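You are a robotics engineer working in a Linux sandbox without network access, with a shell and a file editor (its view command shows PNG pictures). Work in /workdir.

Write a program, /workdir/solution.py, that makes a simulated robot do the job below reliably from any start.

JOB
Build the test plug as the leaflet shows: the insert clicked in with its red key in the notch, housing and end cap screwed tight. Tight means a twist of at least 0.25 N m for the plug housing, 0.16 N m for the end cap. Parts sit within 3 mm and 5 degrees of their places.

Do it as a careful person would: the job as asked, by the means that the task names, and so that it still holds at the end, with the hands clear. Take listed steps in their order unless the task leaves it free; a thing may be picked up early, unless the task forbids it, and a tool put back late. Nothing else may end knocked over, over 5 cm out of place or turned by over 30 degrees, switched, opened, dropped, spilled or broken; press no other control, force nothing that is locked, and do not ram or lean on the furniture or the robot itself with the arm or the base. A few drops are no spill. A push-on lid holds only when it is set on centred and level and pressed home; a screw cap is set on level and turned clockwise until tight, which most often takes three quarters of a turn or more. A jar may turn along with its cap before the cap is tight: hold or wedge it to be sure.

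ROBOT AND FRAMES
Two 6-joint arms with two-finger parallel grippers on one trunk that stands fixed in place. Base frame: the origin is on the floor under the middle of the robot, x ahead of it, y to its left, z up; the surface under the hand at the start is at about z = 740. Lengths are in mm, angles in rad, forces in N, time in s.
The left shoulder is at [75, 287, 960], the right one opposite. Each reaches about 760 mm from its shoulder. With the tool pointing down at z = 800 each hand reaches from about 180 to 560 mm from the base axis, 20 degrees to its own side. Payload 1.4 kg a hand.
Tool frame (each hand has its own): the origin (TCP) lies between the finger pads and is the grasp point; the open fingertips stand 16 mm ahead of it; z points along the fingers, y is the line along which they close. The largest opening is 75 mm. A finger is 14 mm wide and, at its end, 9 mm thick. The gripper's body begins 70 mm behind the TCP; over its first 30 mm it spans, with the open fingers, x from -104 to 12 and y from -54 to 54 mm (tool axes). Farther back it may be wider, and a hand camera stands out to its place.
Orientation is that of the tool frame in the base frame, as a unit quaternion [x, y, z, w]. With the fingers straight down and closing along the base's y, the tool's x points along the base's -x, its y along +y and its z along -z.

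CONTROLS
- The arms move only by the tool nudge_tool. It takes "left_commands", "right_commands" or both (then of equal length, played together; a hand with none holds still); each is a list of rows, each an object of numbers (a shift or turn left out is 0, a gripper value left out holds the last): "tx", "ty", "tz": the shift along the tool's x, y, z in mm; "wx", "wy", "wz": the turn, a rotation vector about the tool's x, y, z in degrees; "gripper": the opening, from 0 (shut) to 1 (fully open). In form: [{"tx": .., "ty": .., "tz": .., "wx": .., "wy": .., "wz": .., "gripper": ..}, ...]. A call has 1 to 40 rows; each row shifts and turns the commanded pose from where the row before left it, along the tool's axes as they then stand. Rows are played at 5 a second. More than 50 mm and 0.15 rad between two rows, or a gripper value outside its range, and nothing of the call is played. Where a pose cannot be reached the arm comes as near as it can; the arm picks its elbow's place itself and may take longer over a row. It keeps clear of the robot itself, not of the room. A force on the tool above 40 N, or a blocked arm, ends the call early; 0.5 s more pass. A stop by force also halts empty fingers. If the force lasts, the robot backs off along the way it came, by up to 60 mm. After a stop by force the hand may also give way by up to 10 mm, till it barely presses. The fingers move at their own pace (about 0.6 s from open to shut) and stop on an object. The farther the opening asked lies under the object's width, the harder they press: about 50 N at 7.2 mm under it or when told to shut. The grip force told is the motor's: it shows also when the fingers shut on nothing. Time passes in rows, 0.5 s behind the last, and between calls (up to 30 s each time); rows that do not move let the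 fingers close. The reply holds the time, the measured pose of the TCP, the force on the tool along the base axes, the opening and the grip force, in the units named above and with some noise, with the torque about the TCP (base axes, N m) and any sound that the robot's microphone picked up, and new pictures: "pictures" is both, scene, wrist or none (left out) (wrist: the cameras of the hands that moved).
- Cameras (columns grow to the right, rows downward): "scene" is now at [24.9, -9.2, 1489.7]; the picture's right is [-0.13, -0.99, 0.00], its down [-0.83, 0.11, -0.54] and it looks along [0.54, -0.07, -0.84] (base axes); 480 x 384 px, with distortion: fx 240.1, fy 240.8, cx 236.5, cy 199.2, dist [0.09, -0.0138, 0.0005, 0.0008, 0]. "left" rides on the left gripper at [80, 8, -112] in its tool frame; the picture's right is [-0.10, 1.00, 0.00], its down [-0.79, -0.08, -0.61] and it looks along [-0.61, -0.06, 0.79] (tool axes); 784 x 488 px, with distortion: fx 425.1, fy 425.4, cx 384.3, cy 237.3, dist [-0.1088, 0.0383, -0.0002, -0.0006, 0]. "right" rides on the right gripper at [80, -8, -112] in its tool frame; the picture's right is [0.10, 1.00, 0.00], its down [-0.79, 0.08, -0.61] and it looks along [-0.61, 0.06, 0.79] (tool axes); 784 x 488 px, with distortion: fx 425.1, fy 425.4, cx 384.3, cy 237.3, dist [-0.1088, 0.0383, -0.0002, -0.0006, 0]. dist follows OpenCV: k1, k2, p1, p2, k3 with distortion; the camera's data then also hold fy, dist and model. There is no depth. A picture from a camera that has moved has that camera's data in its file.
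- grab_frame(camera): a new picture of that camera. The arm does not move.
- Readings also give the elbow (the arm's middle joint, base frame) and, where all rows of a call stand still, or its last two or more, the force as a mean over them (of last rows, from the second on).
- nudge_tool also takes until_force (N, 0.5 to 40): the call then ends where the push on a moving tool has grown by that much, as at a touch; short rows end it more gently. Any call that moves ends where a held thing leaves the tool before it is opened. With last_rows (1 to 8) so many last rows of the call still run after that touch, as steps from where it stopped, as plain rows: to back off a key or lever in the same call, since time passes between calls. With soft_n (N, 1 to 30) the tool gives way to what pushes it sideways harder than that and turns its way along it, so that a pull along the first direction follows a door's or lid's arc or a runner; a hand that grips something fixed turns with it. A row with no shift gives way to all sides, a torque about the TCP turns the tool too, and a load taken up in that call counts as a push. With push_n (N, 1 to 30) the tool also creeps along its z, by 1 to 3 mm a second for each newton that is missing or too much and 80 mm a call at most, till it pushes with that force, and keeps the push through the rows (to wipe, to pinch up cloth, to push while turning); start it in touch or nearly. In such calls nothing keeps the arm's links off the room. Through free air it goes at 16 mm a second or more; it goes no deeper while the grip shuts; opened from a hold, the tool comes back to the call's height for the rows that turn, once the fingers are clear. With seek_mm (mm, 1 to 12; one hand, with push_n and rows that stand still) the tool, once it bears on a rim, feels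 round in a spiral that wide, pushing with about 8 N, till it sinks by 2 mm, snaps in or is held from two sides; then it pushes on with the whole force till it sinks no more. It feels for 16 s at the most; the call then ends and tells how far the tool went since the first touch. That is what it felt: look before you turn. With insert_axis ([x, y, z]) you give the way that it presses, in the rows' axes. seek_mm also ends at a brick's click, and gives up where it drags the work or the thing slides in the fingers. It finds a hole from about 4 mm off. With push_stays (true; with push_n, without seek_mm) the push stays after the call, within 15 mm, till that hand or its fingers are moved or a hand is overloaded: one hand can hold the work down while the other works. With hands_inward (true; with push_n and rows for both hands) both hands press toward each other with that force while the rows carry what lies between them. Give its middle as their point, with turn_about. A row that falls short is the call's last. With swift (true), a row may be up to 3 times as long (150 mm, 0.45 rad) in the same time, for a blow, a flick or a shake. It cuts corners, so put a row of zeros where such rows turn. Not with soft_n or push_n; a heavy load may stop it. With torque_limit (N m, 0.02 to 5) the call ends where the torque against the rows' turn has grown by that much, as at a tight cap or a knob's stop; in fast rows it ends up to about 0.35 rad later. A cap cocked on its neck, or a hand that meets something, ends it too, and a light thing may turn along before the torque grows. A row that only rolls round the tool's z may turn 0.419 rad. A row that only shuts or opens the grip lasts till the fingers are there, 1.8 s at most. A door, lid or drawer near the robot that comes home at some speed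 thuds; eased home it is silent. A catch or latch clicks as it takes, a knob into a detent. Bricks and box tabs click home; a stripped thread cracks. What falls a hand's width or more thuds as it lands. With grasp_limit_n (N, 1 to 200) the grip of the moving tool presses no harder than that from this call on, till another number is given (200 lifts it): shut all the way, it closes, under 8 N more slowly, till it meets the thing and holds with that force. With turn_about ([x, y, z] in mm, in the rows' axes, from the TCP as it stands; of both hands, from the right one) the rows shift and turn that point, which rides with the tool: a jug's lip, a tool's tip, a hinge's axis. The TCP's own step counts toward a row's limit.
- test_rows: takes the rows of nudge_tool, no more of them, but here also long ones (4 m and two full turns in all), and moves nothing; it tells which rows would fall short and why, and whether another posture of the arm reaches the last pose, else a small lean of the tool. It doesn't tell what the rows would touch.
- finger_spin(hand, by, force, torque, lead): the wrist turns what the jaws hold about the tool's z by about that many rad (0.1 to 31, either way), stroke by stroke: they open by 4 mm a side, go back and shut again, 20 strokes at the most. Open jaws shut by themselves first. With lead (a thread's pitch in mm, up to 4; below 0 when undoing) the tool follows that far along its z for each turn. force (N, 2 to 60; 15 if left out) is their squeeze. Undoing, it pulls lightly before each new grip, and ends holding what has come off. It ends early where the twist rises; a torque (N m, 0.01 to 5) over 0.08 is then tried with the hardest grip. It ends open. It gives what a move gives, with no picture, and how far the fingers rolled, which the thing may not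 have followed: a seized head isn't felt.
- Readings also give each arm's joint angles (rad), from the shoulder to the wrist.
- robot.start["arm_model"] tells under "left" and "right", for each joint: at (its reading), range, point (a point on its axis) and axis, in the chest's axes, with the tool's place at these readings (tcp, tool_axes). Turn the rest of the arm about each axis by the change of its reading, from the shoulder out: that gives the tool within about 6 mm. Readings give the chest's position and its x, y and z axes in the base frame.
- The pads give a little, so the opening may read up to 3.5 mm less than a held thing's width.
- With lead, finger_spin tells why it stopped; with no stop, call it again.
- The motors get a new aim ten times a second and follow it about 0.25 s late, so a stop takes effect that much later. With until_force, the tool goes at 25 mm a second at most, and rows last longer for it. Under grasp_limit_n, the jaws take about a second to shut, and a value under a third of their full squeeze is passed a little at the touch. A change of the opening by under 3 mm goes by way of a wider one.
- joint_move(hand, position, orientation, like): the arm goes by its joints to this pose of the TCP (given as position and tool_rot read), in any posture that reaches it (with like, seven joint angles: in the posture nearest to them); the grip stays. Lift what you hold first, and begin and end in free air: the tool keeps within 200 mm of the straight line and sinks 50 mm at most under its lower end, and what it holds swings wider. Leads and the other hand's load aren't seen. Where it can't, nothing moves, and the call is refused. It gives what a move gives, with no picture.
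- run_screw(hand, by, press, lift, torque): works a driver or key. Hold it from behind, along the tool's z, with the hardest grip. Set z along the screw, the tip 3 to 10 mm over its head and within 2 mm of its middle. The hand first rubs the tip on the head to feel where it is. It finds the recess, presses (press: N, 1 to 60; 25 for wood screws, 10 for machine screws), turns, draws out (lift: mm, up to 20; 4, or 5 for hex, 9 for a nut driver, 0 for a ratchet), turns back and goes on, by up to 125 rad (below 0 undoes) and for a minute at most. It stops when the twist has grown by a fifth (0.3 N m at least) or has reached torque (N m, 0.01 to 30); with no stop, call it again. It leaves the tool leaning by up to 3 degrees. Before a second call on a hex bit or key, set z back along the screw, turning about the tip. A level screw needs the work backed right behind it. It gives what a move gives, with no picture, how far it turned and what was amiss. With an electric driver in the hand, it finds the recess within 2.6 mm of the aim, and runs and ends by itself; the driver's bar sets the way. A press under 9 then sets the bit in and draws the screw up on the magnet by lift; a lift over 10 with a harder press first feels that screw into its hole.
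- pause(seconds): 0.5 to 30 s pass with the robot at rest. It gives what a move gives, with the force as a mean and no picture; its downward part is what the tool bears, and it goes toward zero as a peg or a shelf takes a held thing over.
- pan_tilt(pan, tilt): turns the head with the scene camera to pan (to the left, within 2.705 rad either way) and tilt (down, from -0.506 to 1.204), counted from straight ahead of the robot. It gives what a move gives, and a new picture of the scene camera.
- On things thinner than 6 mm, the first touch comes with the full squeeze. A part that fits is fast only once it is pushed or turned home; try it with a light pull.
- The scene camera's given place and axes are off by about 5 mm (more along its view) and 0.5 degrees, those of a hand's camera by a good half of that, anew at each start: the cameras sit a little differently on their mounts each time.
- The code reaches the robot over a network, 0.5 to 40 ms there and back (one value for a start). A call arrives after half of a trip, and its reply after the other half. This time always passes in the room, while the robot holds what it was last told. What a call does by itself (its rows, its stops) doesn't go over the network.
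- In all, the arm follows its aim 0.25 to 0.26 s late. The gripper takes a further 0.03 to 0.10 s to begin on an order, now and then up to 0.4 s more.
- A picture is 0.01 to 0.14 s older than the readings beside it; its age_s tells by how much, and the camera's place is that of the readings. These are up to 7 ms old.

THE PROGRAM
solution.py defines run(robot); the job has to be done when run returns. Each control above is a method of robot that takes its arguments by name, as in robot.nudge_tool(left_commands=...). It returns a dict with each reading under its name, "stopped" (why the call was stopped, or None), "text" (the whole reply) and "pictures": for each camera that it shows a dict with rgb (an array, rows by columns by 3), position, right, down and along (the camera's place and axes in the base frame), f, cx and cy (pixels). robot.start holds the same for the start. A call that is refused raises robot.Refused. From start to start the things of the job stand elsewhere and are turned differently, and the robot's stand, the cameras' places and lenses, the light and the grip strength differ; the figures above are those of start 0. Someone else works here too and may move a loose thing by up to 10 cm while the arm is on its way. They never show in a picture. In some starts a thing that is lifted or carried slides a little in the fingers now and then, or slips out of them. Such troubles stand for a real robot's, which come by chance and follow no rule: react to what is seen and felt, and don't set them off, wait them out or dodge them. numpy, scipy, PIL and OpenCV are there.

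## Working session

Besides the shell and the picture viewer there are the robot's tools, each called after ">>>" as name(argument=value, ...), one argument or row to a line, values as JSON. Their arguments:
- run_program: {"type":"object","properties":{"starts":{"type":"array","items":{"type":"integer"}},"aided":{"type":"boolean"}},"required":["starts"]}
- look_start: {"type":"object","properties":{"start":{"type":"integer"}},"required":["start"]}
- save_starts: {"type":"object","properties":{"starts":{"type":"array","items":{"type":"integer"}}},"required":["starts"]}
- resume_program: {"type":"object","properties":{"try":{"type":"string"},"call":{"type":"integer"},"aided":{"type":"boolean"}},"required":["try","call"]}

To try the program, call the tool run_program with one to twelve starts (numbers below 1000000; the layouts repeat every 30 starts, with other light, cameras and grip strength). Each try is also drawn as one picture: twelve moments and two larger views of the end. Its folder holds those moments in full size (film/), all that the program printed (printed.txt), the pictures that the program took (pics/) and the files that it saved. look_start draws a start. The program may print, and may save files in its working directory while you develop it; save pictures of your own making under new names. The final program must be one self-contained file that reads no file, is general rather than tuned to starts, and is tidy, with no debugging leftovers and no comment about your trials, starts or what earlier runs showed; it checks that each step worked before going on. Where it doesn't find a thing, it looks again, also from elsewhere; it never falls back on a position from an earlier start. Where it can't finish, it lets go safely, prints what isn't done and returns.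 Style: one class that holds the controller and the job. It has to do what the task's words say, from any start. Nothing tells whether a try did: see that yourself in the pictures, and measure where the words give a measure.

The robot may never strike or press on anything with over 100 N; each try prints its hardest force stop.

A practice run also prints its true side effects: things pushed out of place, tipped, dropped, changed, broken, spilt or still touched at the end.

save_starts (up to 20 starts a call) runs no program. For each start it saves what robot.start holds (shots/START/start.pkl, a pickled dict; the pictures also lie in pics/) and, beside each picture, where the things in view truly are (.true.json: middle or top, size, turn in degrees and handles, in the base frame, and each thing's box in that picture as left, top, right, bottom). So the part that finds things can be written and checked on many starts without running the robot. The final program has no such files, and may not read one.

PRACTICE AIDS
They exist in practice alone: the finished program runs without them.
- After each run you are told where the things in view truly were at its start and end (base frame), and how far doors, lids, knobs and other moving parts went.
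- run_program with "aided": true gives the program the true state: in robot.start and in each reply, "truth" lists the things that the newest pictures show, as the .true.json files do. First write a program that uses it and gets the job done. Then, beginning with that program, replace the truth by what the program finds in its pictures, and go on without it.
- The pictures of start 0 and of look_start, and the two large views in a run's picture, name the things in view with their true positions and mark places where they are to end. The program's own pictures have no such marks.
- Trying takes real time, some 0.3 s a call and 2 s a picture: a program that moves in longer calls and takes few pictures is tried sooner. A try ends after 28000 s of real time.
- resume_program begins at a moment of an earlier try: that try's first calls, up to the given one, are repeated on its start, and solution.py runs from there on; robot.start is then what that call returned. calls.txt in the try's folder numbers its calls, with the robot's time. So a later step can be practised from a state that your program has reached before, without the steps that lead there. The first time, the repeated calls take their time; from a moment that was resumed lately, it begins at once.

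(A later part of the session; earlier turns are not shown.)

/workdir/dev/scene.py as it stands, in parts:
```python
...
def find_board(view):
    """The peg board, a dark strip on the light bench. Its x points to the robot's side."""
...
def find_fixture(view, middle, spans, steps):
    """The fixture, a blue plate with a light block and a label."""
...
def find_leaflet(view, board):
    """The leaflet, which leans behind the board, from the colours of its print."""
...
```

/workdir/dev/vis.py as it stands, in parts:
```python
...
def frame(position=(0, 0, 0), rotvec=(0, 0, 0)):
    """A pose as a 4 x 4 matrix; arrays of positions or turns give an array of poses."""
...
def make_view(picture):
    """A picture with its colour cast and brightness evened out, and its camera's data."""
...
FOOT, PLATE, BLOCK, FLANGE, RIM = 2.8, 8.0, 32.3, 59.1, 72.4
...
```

View /workdir/runs/062_start322/film.png

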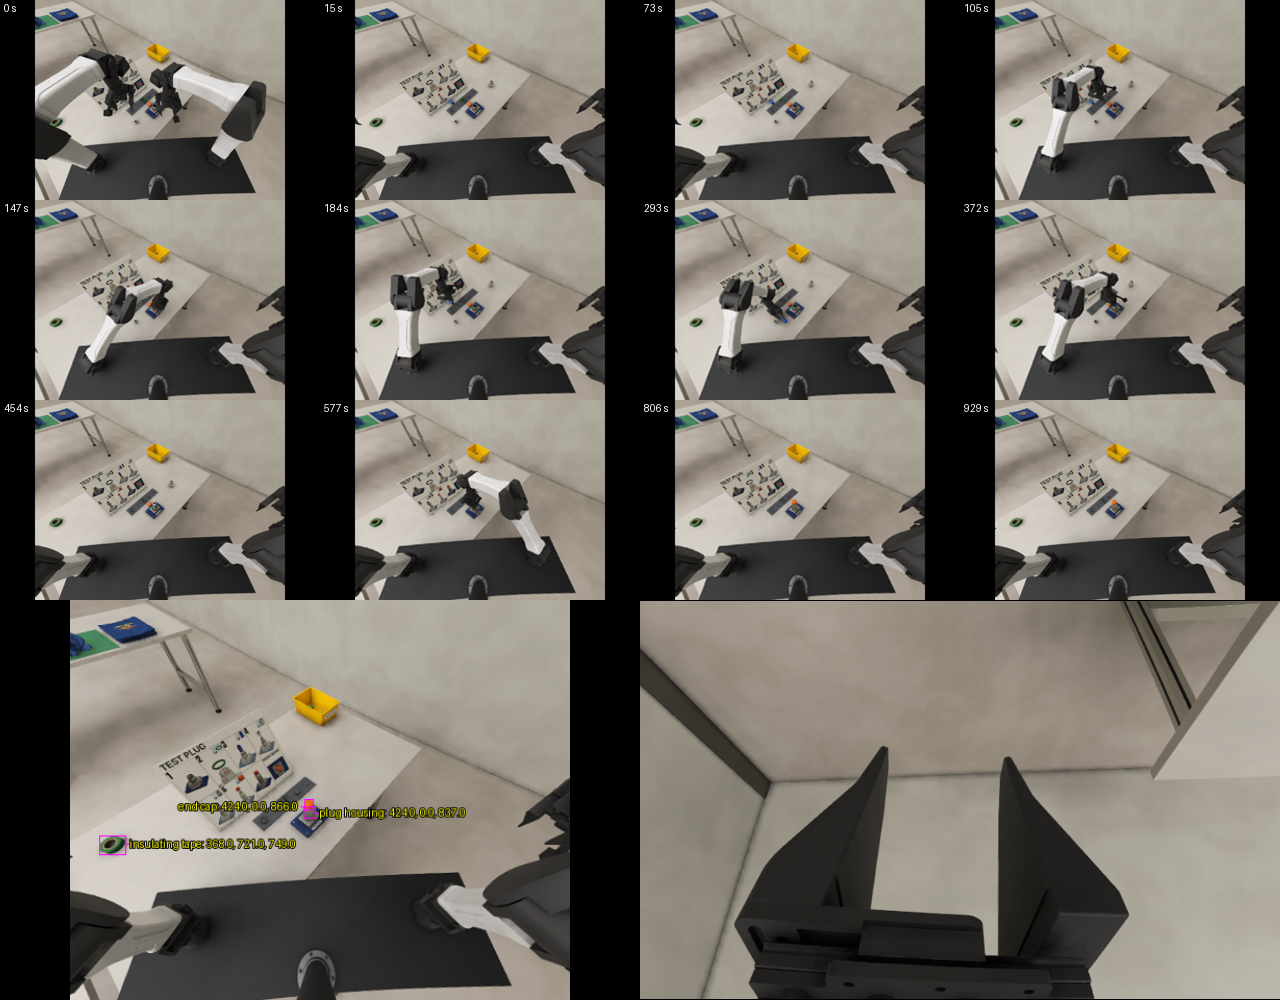

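>>> run_program(
  starts=[324,325,326,327,328,329,330,331,332,333,334,335],
)

```text
start 324: the program ran to its end; ended at 750 s after 273 calls; force stops 0; side effects: none; picture: runs/063_start324/film.png
truly, at the start (base frame, mm): sealing ring middle [523.0, -28.0, 757.0], turned -135.0 degrees; spacer sleeve middle [648.0, 204.0, 751.0], turned -131.0 degrees; contact insert middle [567.0, 110.0, 765.0], turned 128.0 degrees; plug housing middle [496.0, 131.0, 771.0], turned -39.0 degrees; end cap middle [283.0, -78.0, 750.0], turned 98.0 degrees; peg board middle [523.0, -28.0, 747.0], turned -135.0 degrees; leaflet middle [577.0, -191.0, 873.0], turned -134.0 degrees
truly, at the end (base frame, mm): sealing ring middle [424.0, 71.0, 804.0], turned -164.0 degrees; plug housing middle [424.0, 71.0, 837.0], turned -108.0 degrees; end cap middle [424.0, 71.0, 866.0], turned 82.0 degrees; terminal block middle [322.0, -614.0, 753.0], turned -140.0 degrees; bench bin middle [354.0, -651.0, 782.0], turned -135.0 degrees; terminal block middle [385.0, -687.0, 753.0], turned -130.0 degrees

start 325: the program ran to its end; ended at 803 s after 281 calls; force stops 0; side effects: plug sleeve on the floor; picture: runs/063_start325/film.png
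truly, at the start (base frame, mm): sealing ring middle [488.0, -134.0, 757.0], turned -135.0 degrees; spacer sleeve middle [309.0, -195.0, 751.0], turned -48.0 degrees; contact insert middle [324.0, -83.0, 765.0], turned 142.0 degrees; plug housing middle [465.0, -243.0, 774.0], turned 58.0 degrees; end cap middle [216.0, -229.0, 750.0], turned -32.0 degrees; leaflet middle [584.0, -371.0, 873.0], turned -125.0 degrees; peg board middle [488.0, -134.0, 747.0], turned -135.0 degrees
truly, at the end (base frame, mm): plug housing middle [389.0, -35.0, 837.0], turned 10.0 degrees; end cap middle [389.0, -35.0, 866.0], turned -106.0 degrees; terminal block middle [287.0, -720.0, 753.0], turned -140.0 degrees; bench bin middle [318.0, -757.0, 782.0], turned -135.0 degrees; terminal block middle [350.0, -793.0, 753.0], turned -130.0 degrees

start 326: the program ran to its end; ended at 745 s after 260 calls; force stops 0; side effects: none; picture: runs/063_start326/film.png
truly, at the start (base frame, mm): sealing ring middle [523.0, -99.0, 757.0], turned -135.0 degrees; spacer sleeve middle [679.0, 79.0, 751.0], turned 24.0 degrees; contact insert middle [449.0, -211.0, 771.0], turned 19.0 degrees; plug housing middle [618.0, 156.0, 771.0], turned 23.0 degrees; end cap middle [344.0, -55.0, 750.0], turned 115.0 degrees; peg board middle [523.0, -99.0, 747.0], turned -135.0 degrees; leaflet middle [729.0, -189.0, 873.0], turned -138.0 degrees
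truly, at the end (base frame, mm): sealing ring middle [424.0, 0.0, 804.0], turned 59.0 degrees; plug housing middle [424.0, 0.0, 837.0], turned -35.0 degrees; end cap middle [424.0, 0.0, 866.0], turned -67.0 degrees; terminal block middle [322.0, -685.0, 753.0], turned -140.0 degrees; bench bin middle [354.0, -721.0, 782.0], turned -135.0 degrees; terminal block middle [386.0, -757.0, 753.0], turned -130.0 degrees

start 327: the program ran to its end; ended at 669 s after 227 calls; force stops 0; side effects: none; picture: runs/063_start327/film.png
truly, at the start (base frame, mm): sealing ring middle [405.0, -134.0, 757.0], turned -136.0 degrees; spacer sleeve middle [421.0, 98.0, 751.0], turned -17.0 degrees; contact insert middle [563.0, 35.0, 765.0], turned 154.0 degrees; plug housing middle [411.0, -243.0, 771.0], turned 103.0 degrees; end cap middle [525.0, -9.0, 754.0], turned -7.0 degrees; peg board middle [405.0, -134.0, 747.0], turned -136.0 degrees; leaflet middle [614.0, -280.0, 873.0], turned -127.0 degrees
truly, at the end (base frame, mm): sealing ring middle [353.0, 0.0, 804.0], turned -1.0 degrees; plug housing middle [354.0, 0.0, 837.0], turned 5.0 degrees; end cap middle [354.0, 0.0, 866.0], turned -66.0 degrees; terminal block middle [251.0, -685.0, 753.0], turned -140.0 degrees; bench bin middle [283.0, -721.0, 782.0], turned -135.0 degrees; terminal block middle [315.0, -757.0, 753.0], turned -130.0 degrees

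start 328: the program ran to its end; ended at 966 s after 341 calls; force stops 0; side effects: none; picture: runs/063_start328/film.png
truly, at the start (base frame, mm): sealing ring middle [612.0, -77.0, 757.0], turned -140.0 degrees; spacer sleeve middle [433.0, -123.0, 751.0], turned -88.0 degrees; contact insert middle [479.0, -71.0, 765.0], turned 163.0 degrees; plug housing middle [354.0, -20.0, 771.0], turned 1.0 degrees; end cap middle [686.0, -42.0, 756.0], turned 29.0 degrees; peg board middle [612.0, -77.0, 747.0], turned -140.0 degrees
truly, at the end (base frame, mm): sealing ring middle [459.0, 35.0, 804.0], turned -87.0 degrees; plug housing middle [460.0, 35.0, 837.0], turned 94.0 degrees; end cap middle [460.0, 35.0, 866.0], turned 11.0 degrees; terminal block middle [357.0, -650.0, 753.0], turned -140.0 degrees; bench bin middle [389.0, -686.0, 782.0], turned -135.0 degrees; terminal block middle [421.0, -722.0, 753.0], turned -130.0 degrees

start 329: the program ran to its end; ended at 815 s after 286 calls; force stops 0; side effects: none; picture: runs/063_start329/film.png
truly, at the start (base frame, mm): sealing ring middle [523.0, -28.0, 757.0], turned -135.0 degrees; spacer sleeve middle [571.0, 138.0, 751.0], turned 13.0 degrees; contact insert middle [326.0, -2.0, 765.0], turned -85.0 degrees; plug housing middle [674.0, 25.0, 771.0], turned -75.0 degrees; end cap middle [486.0, 126.0, 750.0], turned -28.0 degrees; peg board middle [523.0, -28.0, 747.0], turned -135.0 degrees
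truly, at the end (base frame, mm): sealing ring middle [424.0, 70.0, 804.0], turned -39.0 degrees; plug housing middle [424.0, 71.0, 837.0], turned -146.0 degrees; end cap middle [424.0, 71.0, 866.0], turned 161.0 degrees; terminal block middle [322.0, -614.0, 753.0], turned -140.0 degrees; bench bin middle [354.0, -650.0, 782.0], turned -135.0 degrees; terminal block middle [386.0, -687.0, 753.0], turned -130.0 degrees

start 330: the program ran to its end; ended at 904 s after 321 calls; force stops 0; side effects: none; picture: runs/063_start330/film.png
truly, at the start (base frame, mm): sealing ring middle [604.0, -39.0, 757.0], turned -133.0 degrees; spacer sleeve middle [419.0, -38.0, 751.0], turned 118.0 degrees; contact insert middle [634.0, 113.0, 765.0], turned 165.0 degrees; plug housing middle [380.0, -144.0, 771.0], turned 150.0 degrees; end cap middle [421.0, -227.0, 750.0], turned 65.0 degrees; peg board middle [604.0, -39.0, 747.0], turned -133.0 degrees
truly, at the end (base frame, mm): sealing ring middle [495.0, 71.0, 804.0], turned -49.0 degrees; plug housing middle [495.0, 71.0, 837.0], turned -179.0 degrees; end cap middle [495.0, 71.0, 866.0], turned 95.0 degrees; terminal block middle [392.0, -614.0, 753.0], turned -140.0 degrees; bench bin middle [424.0, -651.0, 782.0], turned -135.0 degrees; terminal block middle [456.0, -687.0, 753.0], turned -130.0 degrees

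start 331: the program ran to its end; ended at 687 s after 231 calls; force stops 0; side effects: none; picture: runs/063_start331/film.png
truly, at the start (base frame, mm): sealing ring middle [422.0, -170.0, 757.0], turned -137.0 degrees; spacer sleeve middle [245.0, -207.0, 751.0], turned -64.0 degrees; contact insert middle [398.0, 104.0, 765.0], turned -14.0 degrees; plug housing middle [493.0, -42.0, 776.0], turned -113.0 degrees; end cap middle [337.0, -300.0, 755.0], turned -128.0 degrees; peg board middle [422.0, -170.0, 747.0], turned -137.0 degrees; leaflet middle [500.0, -370.0, 873.0], turned -138.0 degrees
truly, at the end (base frame, mm): spacer sleeve middle [319.0, -36.0, 841.0], turned -139.0 degrees; plug housing middle [318.0, -35.0, 837.0], turned -93.0 degrees; end cap middle [318.0, -35.0, 866.0], turned 125.0 degrees; terminal block middle [216.0, -720.0, 753.0], turned -140.0 degrees; bench bin middle [248.0, -757.0, 782.0], turned -135.0 degrees; leaflet middle [500.0, -370.0, 873.0], turned -138.0 degrees; terminal block middle [279.0, -793.0, 753.0], turned -130.0 degrees

start 332: the program ran to its end; ended at 48 s after 26 calls; force stops 0; side effects: none; picture: runs/063_start332/film.png
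truly, at the start (base frame, mm): sealing ring middle [523.0, 170.0, 757.0], turned -45.0 degrees; spacer sleeve middle [486.0, 21.0, 751.0], turned -19.0 degrees; contact insert middle [689.0, -73.0, 765.0], turned -172.0 degrees; plug housing middle [412.0, 332.0, 771.0], turned -51.0 degrees; end cap middle [315.0, 101.0, 750.0], turned 65.0 degrees; peg board middle [523.0, 170.0, 747.0], turned -45.0 degrees
truly, at the end (base frame, mm): sealing ring middle [523.0, 170.0, 757.0], turned -45.0 degrees; spacer sleeve middle [486.0, 21.0, 751.0], turned -19.0 degrees; contact insert middle [689.0, -73.0, 765.0], turned -172.0 degrees; plug housing middle [412.0, 332.0, 771.0], turned -51.0 degrees; end cap middle [315.0, 101.0, 750.0], turned 65.0 degrees
Not done: ring, insert, sleeve, housing, cap (the fixture and its peg board were not found).

start 333: the program ran to its end; ended at 847 s after 267 calls; force stops 0; side effects: none; picture: runs/063_start333/film.png
truly, at the start (base frame, mm): sealing ring middle [466.0, -116.0, 757.0], turned -131.0 degrees; spacer sleeve middle [285.0, -68.0, 751.0], turned -63.0 degrees; contact insert middle [501.0, -46.0, 771.0], turned 85.0 degrees; plug housing middle [508.0, 21.0, 774.0], turned -126.0 degrees; end cap middle [375.0, -260.0, 754.0], turned 100.0 degrees; peg board middle [466.0, -116.0, 747.0], turned -131.0 degrees; leaflet middle [658.0, -241.0, 873.0], turned -132.0 degrees
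truly, at the end (base frame, mm): sealing ring middle [354.0, 0.0, 804.0], turned -132.0 degrees; spacer sleeve middle [353.0, 0.0, 841.0], turned -138.0 degrees; contact insert middle [353.0, 1.0, 817.0], turned -134.0 degrees; plug housing middle [354.0, 0.0, 837.0], turned 65.0 degrees; end cap middle [354.0, 0.0, 866.0], turned 36.0 degrees; terminal block middle [251.0, -685.0, 753.0], turned -140.0 degrees; bench bin middle [283.0, -721.0, 782.0], turned -135.0 degrees; terminal block middle [315.0, -757.0, 753.0], turned -130.0 degrees

start 334: the program ran to its end; ended at 1318 s after 371 calls; force stops 0; side effects: none; picture: runs/063_start334/film.png
truly, at the start (base frame, mm): sealing ring middle [417.0, -134.0, 757.0], turned -135.0 degrees; spacer sleeve middle [230.0, -269.0, 751.0], turned 107.0 degrees; contact insert middle [508.0, -74.0, 771.0], turned -124.0 degrees; plug housing middle [514.0, 127.0, 771.0], turned -123.0 degrees; end cap middle [256.0, -138.0, 750.0], turned 90.0 degrees; peg board middle [417.0, -134.0, 747.0], turned -135.0 degrees; leaflet middle [640.0, -201.0, 873.0], turned -140.0 degrees
truly, at the end (base frame, mm): sealing ring middle [318.0, -35.0, 804.0], turned -120.0 degrees; spacer sleeve middle [319.0, -35.0, 841.0], turned 150.0 degrees; plug housing middle [318.0, -35.0, 837.0], turned 44.0 degrees; end cap middle [318.0, -35.0, 866.0], turned -149.0 degrees; terminal block middle [216.0, -720.0, 753.0], turned -140.0 degrees; bench bin middle [248.0, -757.0, 782.0], turned -135.0 degrees; terminal block middle [279.0, -793.0, 753.0], turned -130.0 degrees

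start 335: the program ran to its end; ended at 940 s after 331 calls; force stops 0; side effects: none; picture: runs/063_start335/film.png
truly, at the start (base frame, mm): sealing ring middle [523.0, -170.0, 757.0], turned -135.0 degrees; spacer sleeve middle [595.0, -141.0, 757.0], turned 97.0 degrees; contact insert middle [520.0, 1.0, 765.0], turned 0.0 degrees; plug housing middle [325.0, -159.0, 771.0], turned -175.0 degrees; end cap middle [462.0, -324.0, 750.0], turned -8.0 degrees; peg board middle [523.0, -170.0, 747.0], turned -135.0 degrees; leaflet middle [693.0, -320.0, 873.0], turned -140.0 degrees
truly, at the end (base frame, mm): sealing ring middle [425.0, -70.0, 804.0], turned 9.0 degrees; plug housing middle [424.0, -71.0, 837.0], turned 142.0 degrees; end cap middle [424.0, -71.0, 866.0], turned -96.0 degrees; terminal block middle [322.0, -756.0, 753.0], turned -140.0 degrees; bench bin middle [354.0, -792.0, 782.0], turned -135.0 degrees
```

```bash
cd /workdir; for d in runs/063_*; do echo "$d: printed=$(cat $d/printed.txt)"; done; ls runs/063_start325/pics | grep png | tr '\n' ' '; ls runs/063_start332/pics | grep png | tr '\n' ' '; cat dev/mont.py
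```

```text
runs/063_start324: printed=
runs/063_start325: printed=
runs/063_start326: printed=
runs/063_start327: printed=
runs/063_start328: printed=
runs/063_start329: printed=
runs/063_start330: printed=
runs/063_start331: printed=
runs/063_start332: printed=Not done: ring, insert, sleeve, housing, cap (the fixture and its peg board were not found).
runs/063_start333: printed=
runs/063_start334: printed=
runs/063_start335: printed=
000_left.png 000_right.png 000_scene.png 004_scene.png 005_scene.png 008_right.png 011_right.png 014_right.png 017_right.png 020_right.png 023_right.png 026_right.png 028_right.png 031_right.png 040_right.png 042_right.png 045_right.png 047_right.png 050_right.png 052_right.png 055_right.png 057_right.png 061_right.png 064_scene.png 066_right.png 069_right.png 071_right.png 073_right.png 078_right.png 081_right.png 083_right.png 086_right.png 088_right.png 091_right.png 093_right.png 095_right.png 099_right.png 101_right.png 103_right.png 107_right.png 109_right.png 111_right.png 113_right.png 120_right.png 122_scene.png 124_right.png 127_right.png 129_right.png 131_right.png 136_right.png 138_right.png 140_right.png 142_right.png 147_right.png 149_scene.png 151_right.png 153_right.png 156_right.png 158_right.png 166_right.png 168_right.png 170_right.png 173_right.png 175_right.png 177_right.png 181_right.png 183_right.png 186_right.png 188_right.png 192_right.png 194_right.png 239_right.png 241_scene.png 243_left.png 245_left.png 247_left.png 249_left.png 253_right.png 255_right.png 257_right.png 261_right.png 266_right.png 269_right.png 271_right.png 273_right.png 277_right.png 279_right.png 281_right.png 283_right.png 287_right.png 290_right.png 321_right.png 000_left.png 000_right.png 000_scene.png 004_scene.png 005_scene.png 006_scene.png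 007_scene.png 008_scene.png 009_scene.png 010_scene.png 011_scene.png 012_scene.png 013_scene.png 014_scene.png 017_scene.png 018_scene.png 019_scene.png 020_scene.png 021_scene.png 022_scene.png 023_scene.png 024_scene.png 025_scene.png 026_scene.png 027_scene.png import sys,glob,os
from PIL import Image,ImageDraw
def mont(files,out,cols=2,rot=True,scale=1,crop=None):
    ims=[]
    for f in files:
        im=Image.open(f).convert('RGB')
        if crop: im=im.crop(crop)
        if rot and 'scene' not in f and 'film' not in f: im=im.rotate(180)
        if scale!=1: im=im.resize((int(im.width*scale),int(im.height*scale)),Image.LANCZOS)
        ImageDraw.Draw(im).text((3,3),'/'.join(f.split('/')[-3::2]),fill=(255,255,0))
        ims.append(im)
    w=max(i.width for i in ims);h=max(i.height for i in ims)
    W=Image.new('RGB',(w*min(cols,len(ims)),h*((len(ims)+cols-1)//cols)))
    for i,im in enumerate(ims): W.paste(im,(w*(i%cols),h*(i//cols)))
    W.save(out)
if __name__=='__main__':
    import argparse
    a=argparse.ArgumentParser();a.add_argument('run');a.add_argument('n',nargs='+');a.add_argument('-o',default='a');a.add_argument('-c',type=int,default=2);a.add_argument('-s',type=float,default=1);a.add_argument('--crop');a.add_argument('--raw',action='store_true')
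    a=a.parse_args()
    d=sorted(glob.glob(f'/workdir/runs/{a.run}*'))[-1]
    fs=[]
    for n in a.n:
        if '-' in n:
            lo,hi=map(int,n.split('-'))
            fs+=[f for f in sorted(glob.glob(f'{d}/pics/*.png')) if lo<=int(os.path.basename(f).split('_')[0])<=hi]
        else: fs+=sorted(glob.glob(f'{d}/pics/{int(n):03d}_*.png' if n.isdigit() else f'{d}/pics/{n}*.png'))
    mont(fs,f'/workdir/view/{a.o}.png',a.c,not a.raw,a.s,tuple(map(int,a.crop.split(','))) if a.crop else None)
```

View /workdir/runs/063_start325/film.png

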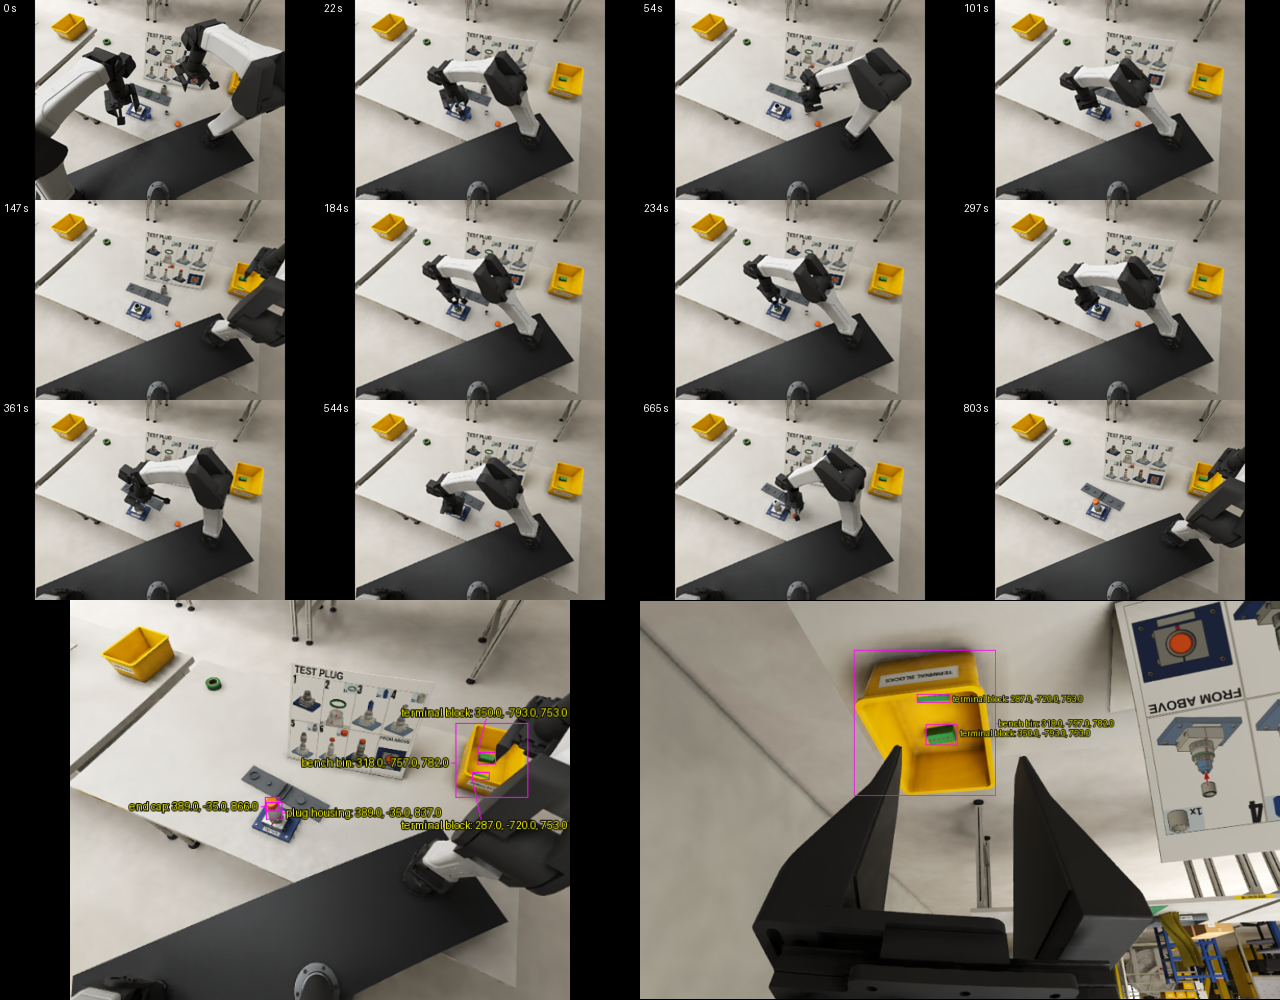

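View /workdir/runs/063_start332/film.png

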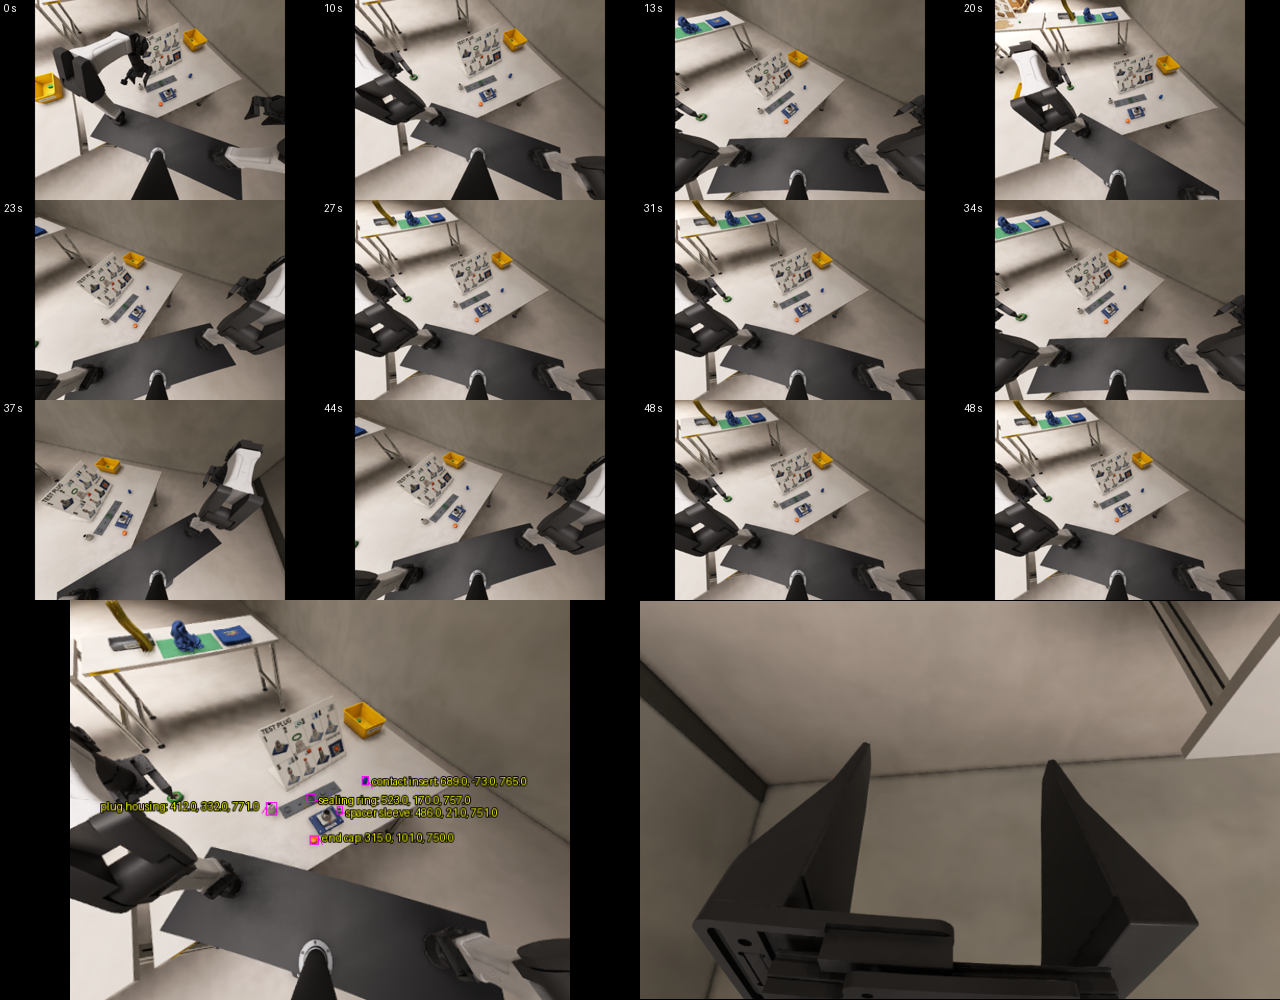

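```bash
cd /workdir; rm -f view/a.png; python3 dev/mont.py 063_start325 122-194 -c 5 -s 0.42; sed -n 105,200p runs/063_start325/calls.txt | tr '\n' ';'
```

```text
105 287.9 s nudge_tool;106 287.9 s grab_frame;107 289.1 s nudge_tool;108 291.1 s nudge_tool;109 297.4 s nudge_tool;110 297.4 s grab_frame;111 302.3 s nudge_tool;112 302.3 s grab_frame;113 307.2 s nudge_tool;114 307.2 s grab_frame;115 310.3 s nudge_tool;116 310.3 s grab_frame;117 311.4 s nudge_tool;118 312.5 s nudge_tool;119 314.2 s nudge_tool;120 314.2 s grab_frame;121 321.9 s nudge_tool;122 321.9 s grab_frame;123 327.8 s nudge_tool;124 327.8 s grab_frame;125 337.2 s nudge_tool;126 337.2 s grab_frame;127 340.4 s nudge_tool;128 340.4 s grab_frame;129 343.3 s nudge_tool;130 343.3 s grab_frame;131 344.6 s nudge_tool;132 346.5 s nudge_tool;133 352.6 s nudge_tool;134 353.7 s nudge_tool;135 356.0 s nudge_tool;136 360.6 s nudge_tool;137 360.6 s grab_frame;138 365.9 s nudge_tool;139 365.9 s grab_frame;140 373.7 s nudge_tool;141 373.7 s grab_frame;142 409.0 s nudge_tool;143 409.0 s grab_frame;144 412.1 s nudge_tool;145 412.1 s grab_frame;146 415.2 s nudge_tool;147 415.2 s grab_frame;148 416.5 s nudge_tool;149 418.4 s nudge_tool;150 423.0 s nudge_tool;151 423.0 s grab_frame;152 427.6 s nudge_tool;153 427.6 s grab_frame;154 432.9 s nudge_tool;155 432.9 s grab_frame;156 438.6 s nudge_tool;157 438.6 s grab_frame;158 439.9 s nudge_tool;159 441.5 s nudge_tool;160 443.8 s nudge_tool;161 443.8 s grab_frame;162 448.8 s nudge_tool;163 448.8 s grab_frame;164 452.4 s nudge_tool;165 454.0 s nudge_tool;166 461.7 s nudge_tool;167 462.8 s nudge_tool;168 469.8 s nudge_tool;169 471.3 s nudge_tool;170 472.9 s nudge_tool;171 481.1 s nudge_tool;172 482.2 s nudge_tool;173 489.1 s nudge_tool;174 490.2 s nudge_tool;175 491.4 s nudge_tool;176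 499.1 s nudge_tool;177 500.2 s nudge_tool;178 507.1 s nudge_tool;179 508.1 s nudge_tool;180 509.7 s nudge_tool;181 517.0 s nudge_tool;182 518.2 s nudge_tool;183 525.1 s nudge_tool;184 526.2 s nudge_tool;185 527.9 s nudge_tool;186 534.8 s nudge_tool;187 536.3 s nudge_tool;188 543.3 s nudge_tool;189 544.4 s nudge_tool;190 546.0 s nudge_tool;191 554.2 s nudge_tool;192 555.3 s nudge_tool;193 562.2 s nudge_tool;194 563.3 s nudge_tool;195 565.0 s nudge_tool;196 569.0 s nudge_tool;197 570.4 s nudge_tool;198 571.7 s nudge_tool;199 573.0 s nudge_tool;200 574.3 s nudge_tool;
```

View /workdir/view/a.png

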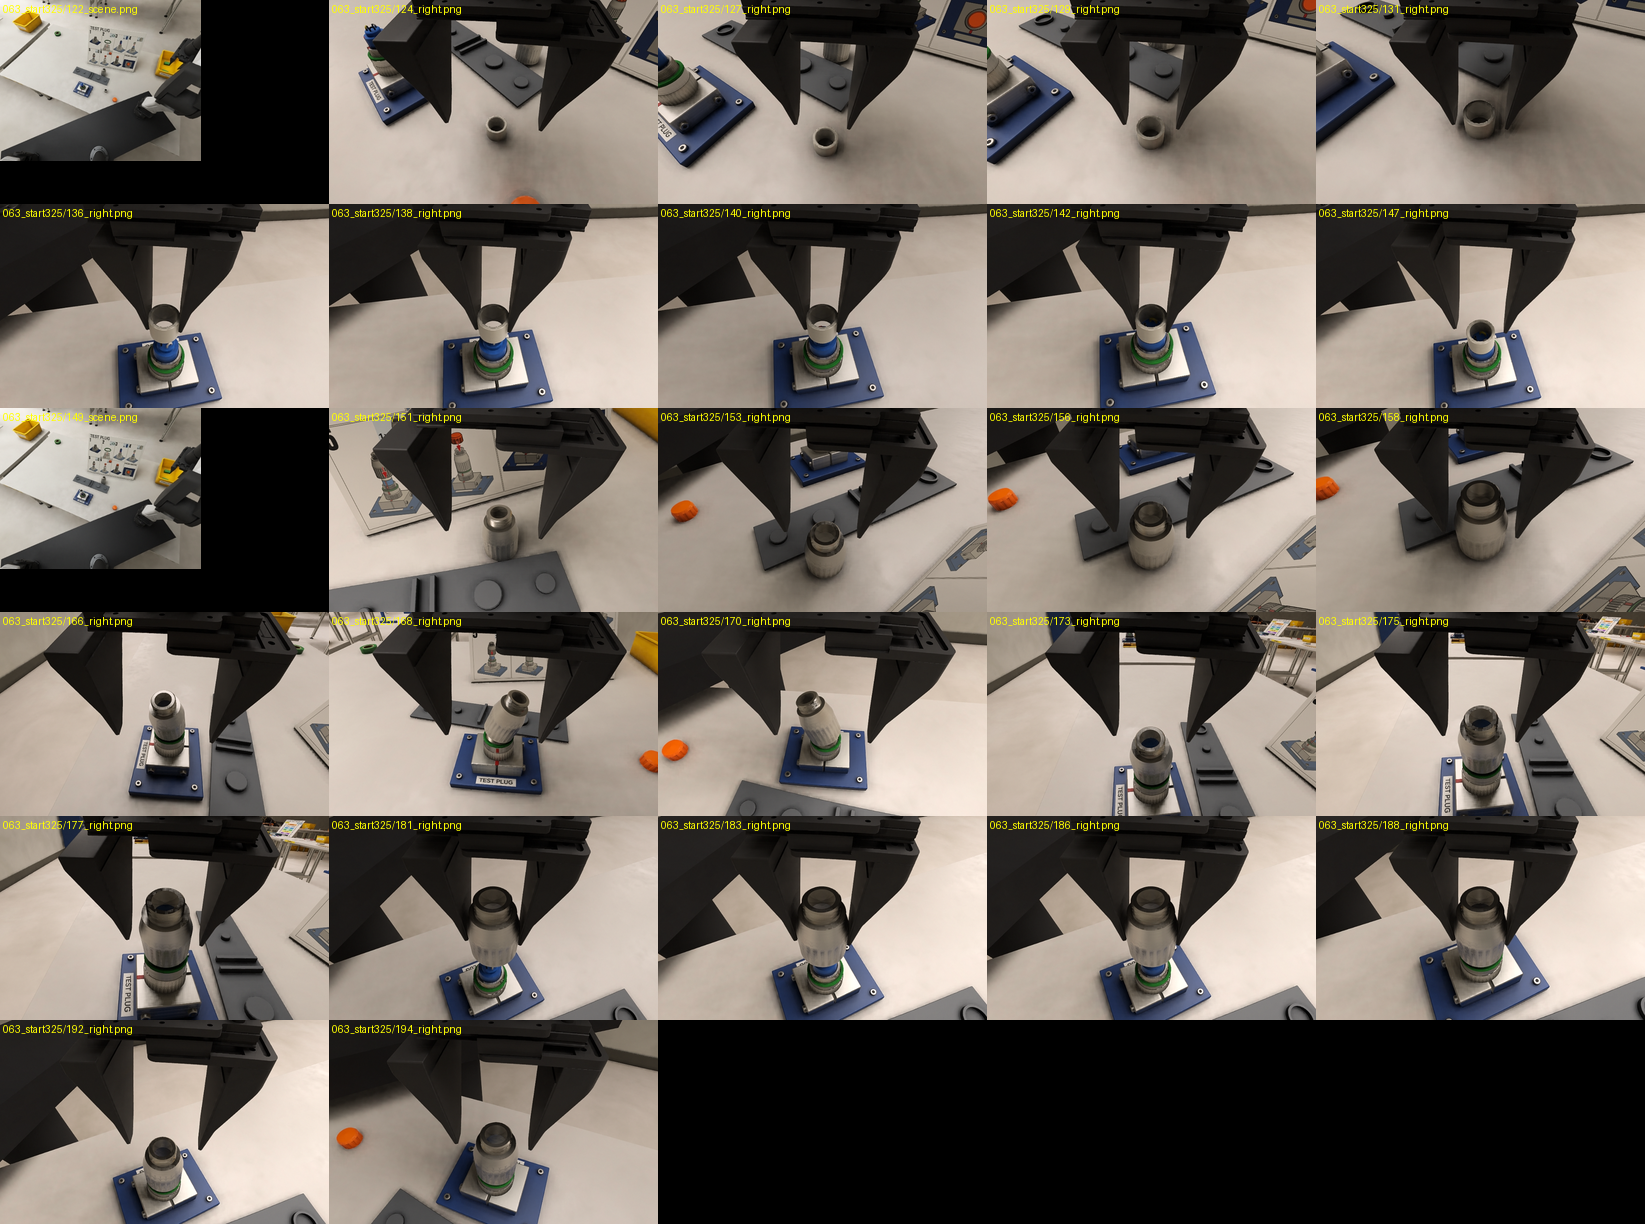

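```bash
cd /workdir; cat dev/scene.py; cat > dev/t332.py <<'E'
import sys,glob,json
from ctl import *
from PIL import Image
def load(j):
    d=json.load(open(j));d['rgb']=np.array(Image.open(j[:-5]+'.png').convert('RGB'));return make_view(d)
for j in sorted(glob.glob('/workdir/runs/063_start332/pics/*_scene.json'))[1:12]:
    view=load(j)
    board, br = find_board(view)
    fixture, fr = find_fixture(view, board @ frame((190, 0, FOOT)), (130, 260, np.pi), (8, 8, 0.13))
    leaflet, lr = find_leaflet(view, board)
    y=lambda p:np.r_[p[:2,3],np.degrees(np.arctan2(p[1,0],p[0,0]))].round()
    print(j[-14:],y(board),round(br,2),y(fixture),round(fr,2),y(leaflet),round(lr,2))
E
python3 dev/t332.py
```

```text
from arm import *

TABLE = 740.0
BOARD, RAILS = (36.0, 160.0, 6.0), 15.0
SIZES = {"ring": (21.2, 4.2), "insert": (13, 49), "sleeve": (12.6, 21), "housing": (21, 61.4), "cap": (17, 19.4)}
SHEET_LEAN = np.radians(27)


def share(values, none, full):
    return np.clip((values - none) / (full - none), 0, 1)


def colour_maps(view):
    red, green, blue = np.moveaxis(view.rgb, -1, 0)
    level = np.maximum(view.rgb.max(axis=-1), 40)
    return SimpleNamespace(grey=view.rgb.mean(axis=-1), blue=(blue - red) / level, orange=(red - blue) / level,
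                           green=(green - np.maximum(red, blue)) / level, red=(red - green) / level,
                           tint=np.ptp(view.rgb, axis=-1) / level)


def mean_at(view, image, poses, points):
    """For each pose, the mean of an image over points that move with the pose."""
    return np.concatenate([sample(image, project(view, apply(inverse(view.pose) @ some, points))).mean(axis=1)
                           for some in np.array_split(poses, 1 + len(poses) // 8000)])


def poses_round(middle, spans, steps):
    """Poses on a grid of shifts along x and y and turns about z."""
    grid = grid_of(*(np.arange(-span, span + step / 2, step) for span, step in zip(spans, steps)))
    return middle @ frame(grid * (1, 1, 0), grid * UP)


def best_pose(rate, middle, spans, steps):
    """The pose near middle that is rated highest, and its rating."""
    for _ in range(3):
        poses = poses_round(middle, spans, steps)
        ratings = rate(poses)
        middle, spans, steps = poses[ratings.argmax()], np.multiply(steps, 4 / 3), np.divide(steps, 3)
    return middle, ratings.max()


def rectangle(x, y, z, count=5):
    """Points on the four sides of a rectangle, side by side."""
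    along = np.linspace(-0.85, 0.85, count)
    return ([grid_of([side * x], y * along, [z]) for side in (-1, 1)]
            + [grid_of(x * along, [side * y], [z]) for side in (-1, 1)])


def find_board(view):
    """The peg board, a dark strip on the light bench. Its x points to the robot's side."""
    maps, (x, y, z) = colour_maps(view), BOARD
    dark, light = share(maps.grey, 165, 115) * share(maps.tint, 0.45, 0.3), share(maps.grey, 115, 165)

    def rate(poses):
        inside = mean_at(view, dark, poses, np.vstack(rectangle(x - 5, y - 5, z)))
        likely = inside >= np.sort(inside)[-min(len(poses), 8000)]
        sides = [mean_at(view, light, poses[likely], side) for side in rectangle(x + 6, y + 6, z - 2, 9)]
        inside[likely] += np.mean(sides, axis=0)
        return inside / 2

    pose, rating = best_pose(rate, frame((480, 0, TABLE)), (300, 450, np.pi / 2), (10, 10, 0.1))
    return pose @ frame(rotvec=UP * np.pi * (pose[:2, 0] @ pose[:2, 3] > 0)), rating


def find_fixture(view, middle, spans, steps):
    """The fixture, a blue plate with a light block and a label."""
    maps = colour_maps(view)
    blue = share(maps.blue, 0.1, 0.4)
    plate = np.vstack(rectangle(46, 61, PLATE)[2:] + [grid_of((-45, 45), (-55, -42, 42, 55), [PLATE]),
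                                                     grid_of((-20, 0, 20), (-50, 50), [PLATE])])
    plain = np.vstack(rectangle(56, 71, 2) + rectangle(24, 30, BLOCK, 3) + [grid_of([40], np.linspace(-22, 22, 9), [9.5])])
    bore = grid_of((-5, 5), (-5, 5), [RIM])

    def rate(poses):
        rating = mean_at(view, blue, poses, plate)
        likely = rating >= np.sort(rating)[-min(len(poses), 8000)]
        rating[likely] += (1.5 * mean_at(view, 1 - blue, poses[likely], plain)
                           + 0.5 * mean_at(view, share(maps.grey, 160, 40) * (1 - blue), poses[likely], bore))
        return rating / 3

    return best_pose(rate, middle, spans, steps)


def on_sheet(places):
    """Points on the leaflet's printed face. Its frame lies at the middle of the lower edge, with x to the front."""
    return apply(frame(rotvec=(0, -SHEET_LEAN, 0)), np.pad(places, ((0, 0), (1, 0))))


def find_leaflet(view, board):
    """The leaflet, which leans behind the board, from the colours of its print."""
    maps = colour_maps(view)
    marks = [(share(maps.orange, 0.25, 0.7), [(151, 69), (51, 114), (-13, 132), (-49, 102)]),
             (share(maps.blue, 0.05, 0.4), [(114, 90), (114, 50), (188, 90), (188, 50), (151, 98), (15, 50), (65, 39),
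                                            (85, 53), (-180, 197), (-130, 188), (-110, 203), (53, 228), (89, 264)]),
             (share(maps.grey, 150, 70), [(y, 293) for y in range(-185, -40, 12)]
              + [(y, 136) for y in range(108, 200, 12)])]
    marks = [(cv2.GaussianBlur(image, (0, 0), 1.2), on_sheet(places)) for image, places in marks]
    return best_pose(lambda poses: np.mean([mean_at(view, image, poses, points) for image, points in marks], axis=0),
                     board @ frame((-170, 0, 0)), (140, 240, 0.6), (8, 8, 0.06))


def find_brink(view, board, fixture):
    """The bench's front edge, as a frame on it whose x points off the bench."""
    grey = colour_maps(view).grey
    step = cv2.morphologyEx(cv2.GaussianBlur(grey, (0, 0), 0.7), cv2.MORPH_GRADIENT, np.ones((3, 3), np.uint8))
    sharp, line = step / (step + 12), grid_of([0], np.linspace(-450, 450, 90), [0])
    front = board @ frame((apply(inverse(board), fixture[:3, 3])[0] + 200, 0, 0))
    return best_pose(lambda poses: mean_at(view, sharp, poses, line) - mean_at(view, sharp, poses, line - (18, 0, 0)),
                     front, (130, 0, 0.3), (3, 1, 0.012))


def drum(radius, low, high, count=12):
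    return np.vstack([circle_edge(radius, z, ANY, count=count)[:, :3] for z in (low, high)])


def middle_of(name, pose):
    return apply(pose, SIZES[name][1] / 2 * UP)


def hull_of(name, pose):
    """Points that span a part: a drum, or the housing with its cone."""
    radius, height = SIZES[name]
    corners = SHAPES[name].corners[[1, 2, 3, 5]] if name == "housing" else ((radius, 0), (radius, height))
    return apply(pose, np.vstack([circle_edge(*corner, ANY, count=24)[:, :3] for corner in corners]))


def oddness(view, board, size):
    """How far each pixel differs from the bare bench and the bare board; size is in pixels to the mm."""
    grey = colour_maps(view).grey
    corners = project(view, apply(inverse(view.pose) @ board, np.vstack(rectangle(*BOARD, 20) + [
        grid_of((-BOARD[0], BOARD[0]), (-BOARD[1], BOARD[1]), (0, BOARD[2]))])))
    cover = np.zeros(grey.shape, np.uint8)
    cv2.fillConvexPoly(cover, cv2.convexHull(np.round(corners * 16).astype(np.int32)), 1, shift=4)
    bare = np.float32((cv2.dilate(cover | view.hidden, np.ones((5, 5), np.uint8)) == 0) & (grey > 110))
    filled = (cv2.GaussianBlur(grey * bare, (0, 0), 60 * size) + 0.2) / (cv2.GaussianBlur(bare, (0, 0), 60 * size) + 1e-3)
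    bench = cv2.medianBlur(np.uint8(np.clip(np.where(cover | view.hidden, filled, grey), 0, 255)), 2 * int(60 * size) + 1)
    expected = np.float32(np.where(cover, np.median(grey[cover > 0]) if cover.any() else 0, bench))
    slack = np.ones((2 * int(1 + 2 * size) + 1,) * 2, np.uint8)
    odd = np.maximum(np.maximum(grey - cv2.dilate(expected, slack), cv2.erode(expected, slack) - grey) - 6, 0)
    return odd / (odd + 25)


def find_spots(view, bench, names, shunned, known):
    """The likeliest place of each named part, and its rating.

    Places where a part was sought in vain are shunned; the one where it was last known to be is favoured.
    """
    size = view.focal[0] * -view.pose[2, 2] / (view.pose[2, 3] - TABLE)
    maps = colour_maps(view)
    plain = share(maps.tint, 0.5, 0.3)
    grey = oddness(view, bench.board, size) * plain
    disc = cv2.getStructuringElement(cv2.MORPH_ELLIPSE, (2 * int(10 * size + 0.5) + 1,) * 2)
    holes = share(cv2.morphologyEx(maps.grey, cv2.MORPH_BLACKHAT, disc), 10, 110) * grey
    images = {"ring": share(maps.green, 0.03, 0.25), "cap": share(maps.orange, 0.3, 0.7) * share(maps.red, 0.1, 0.35),
              "insert": share(maps.blue, 0.3, 0.7), "housing": grey, "sleeve": grey}
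    poses = poses_round(bench.board, (320, 440, 0), (3, 3, 1))
    poses = poses[apply(inverse(bench.brink), poses[:, :3, 3])[:, 0] < -15]
    local = apply(inverse(bench.board), poses[:, :3, 3])
    poses[:, 2, 3] += BOARD[2] * (np.abs(local[:, :2]) < BOARD[:2]).all(axis=1)
    weight = share(np.linalg.norm(local, axis=1), 480, 300)
    free, spots = np.float32(view.hidden == 0), {}
    for name in (name for name in images if name in names):
        radius, height = SIZES[name]
        points = np.vstack([drum(0.7 * radius, 0.25 * height, 0.6 * height, 8),
                            drum(0.3 * radius, 0.45 * height, 0.9 * height, 4)])
        rating = mean_at(view, images[name] * free, poses, drum(radius - 2, 4, 11) if name == "ring" else points)
        if images[name] is grey:
            around = mean_at(view, grey * free, poses, drum(radius + 6, 0.4 * height, 0.6 * height))
            rating *= 0.3 + 0.7 * mean_at(view, holes * free, poses, drum(3.5, height - 2, height, 3))
            rating *= 0.3 + around if name == "housing" else 1.2 - around
        for place in shunned.get(name, ()):
            rating[np.linalg.norm(poses[:, :2, 3] - place[:2], axis=1) < 25] = 0
        if name in known and images[name] is grey:
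            rating[np.linalg.norm(poses[:, :2, 3] - middle_of(name, known[name])[:2], axis=1) < 25] *= 2.5
        best = np.argmax(weight * rating)
        spots[name] = poses[best], rating[best]
        outline = project(view, apply(inverse(view.pose) @ poses[best], drum(radius + 5, 0, height + 5)))
        free = np.minimum(free, cv2.fillConvexPoly(np.ones_like(free), cv2.convexHull(np.int32(outline.round())), 0.3))
    return spots


def hide_scenery(view, fixture, leaflet, height):
    to_camera = inverse(view.pose)
    hide(view, apply(to_camera @ fixture, grid_of((-50, 50), (-65, 65), (-FOOT, PLATE))), 1)
    hide(view, apply(to_camera @ fixture, grid_of((-30, 30), (-36, 36), (PLATE, BLOCK))), 1)
    hide(view, apply(to_camera @ fixture, drum(22, BLOCK, height)), 1)
    hide(view, apply(to_camera @ leaflet, on_sheet([(y, z) for y in (-218, 0, 218) for z in (-8, 150, 310)])), 1)
004_scene.json [ 218. -149.  138.] 0.64 [-76. -21.  88.] 0.67 [ 275. -447.  133.] 0.26
005_scene.json [ 441. -198. -134.] 0.66 [  94. -304. -116.] 0.68 [ 338.   39. -100.] 0.19
006_scene.json [ 262. -195.  138.] 0.65 [  81. -297.  -85.] 0.68 [ 210. -494.   98.] 0.28
007_scene.json [ 222. -160.  137.] 0.64 [-45.  15. 164.] 0.68 [ 250. -534.  133.] 0.27
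008_scene.json [ 223. -160.  136.] 0.64 [   8. -304.  147.] 0.64 [ 252. -535.  134.] 0.27
009_scene.json [ 247. -175.  135.] 0.63 [ 402.   55. -144.] 0.69 [ 378. -351.  133.] 0.24
010_scene.json [ 256. -186.  136.] 0.63 [ 126. -250.  -31.] 0.67 [ 379. -350.  133.] 0.24
011_scene.json [ 447. -204. -134.] 0.65 [  97. -305. -115.] 0.67 [ 339.   34. -100.] 0.21
012_scene.json [ 263. -200.  136.] 0.64 [  86. -300.  -86.] 0.68 [ 202. -496.   95.] 0.29
013_scene.json [ 258. -188.  140.] 0.64 [  62. -299.  -54.] 0.68 [ 230. -421.  106.] 0.25
014_scene.json [ 259. -190.  137.] 0.64 [  52. -310.  -46.] 0.68 [ 233. -432.  110.] 0.24
```

```bash
cd /workdir; sed -n 1,140p dev/vis.py | grep -n "def make_view" -A28; rm -f view/a.png; python3 dev/mont.py 063_start332 4 5 -c 2 -s 1.6
```

```text
64:def make_view(picture):
65-    """A picture with its colour cast and brightness evened out, and its camera's data."""
66-    rgb = picture["rgb"].astype(np.float32)
67-    sample = rgb[::4, ::4].reshape(-1, 3)
68-    level = sample.mean(axis=1)
69-    white = np.median(sample[(level >= np.percentile(level, 60)) & (level <= np.percentile(level, 90))], axis=0)
70-    pose = frame_of_axes(picture["position"], [picture[axis] for axis in ("right", "down", "along")])
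71-    return SimpleNamespace(rgb=rgb * (200.0 / np.maximum(white, 20.0)).astype(np.float32), pose=pose,
72-                           focal=np.array([picture["f"], picture.get("fy", picture["f"])]),
73-                           centre=np.array([picture["cx"], picture["cy"]]),
74-                           dist=np.array(picture.get("dist", np.zeros(5)), float),
75-                           hidden=np.zeros(rgb.shape[:2], np.uint8))
76-
77-
78-def project(view, points):
79-    """Pixels of points that are given in the camera's axes."""
80-    depth = np.maximum(points[..., 2], 1.0)
81-    x, y = np.clip(points[..., 0] / depth, -1.5, 1.5), np.clip(points[..., 1] / depth, -1.5, 1.5)
82-    k1, k2, p1, p2, k3 = view.dist
83-    r = x * x + y * y
84-    gain = 1 + r * (k1 + r * (k2 + r * k3))
85-    bent = np.stack([x * gain + 2 * p1 * x * y + p2 * (r + 2 * x * x),
86-                     y * gain + p1 * (r + 2 * y * y) + 2 * p2 * x * y], axis=-1)
87-    return bent * view.focal + view.centre
88-
89-
90-def sample(image, pixels, border=0, order=cv2.INTER_LINEAR):
91-    flat = pixels.reshape(-1, 2).astype(np.float32)
92-    pad = -len(flat) % 1024
```

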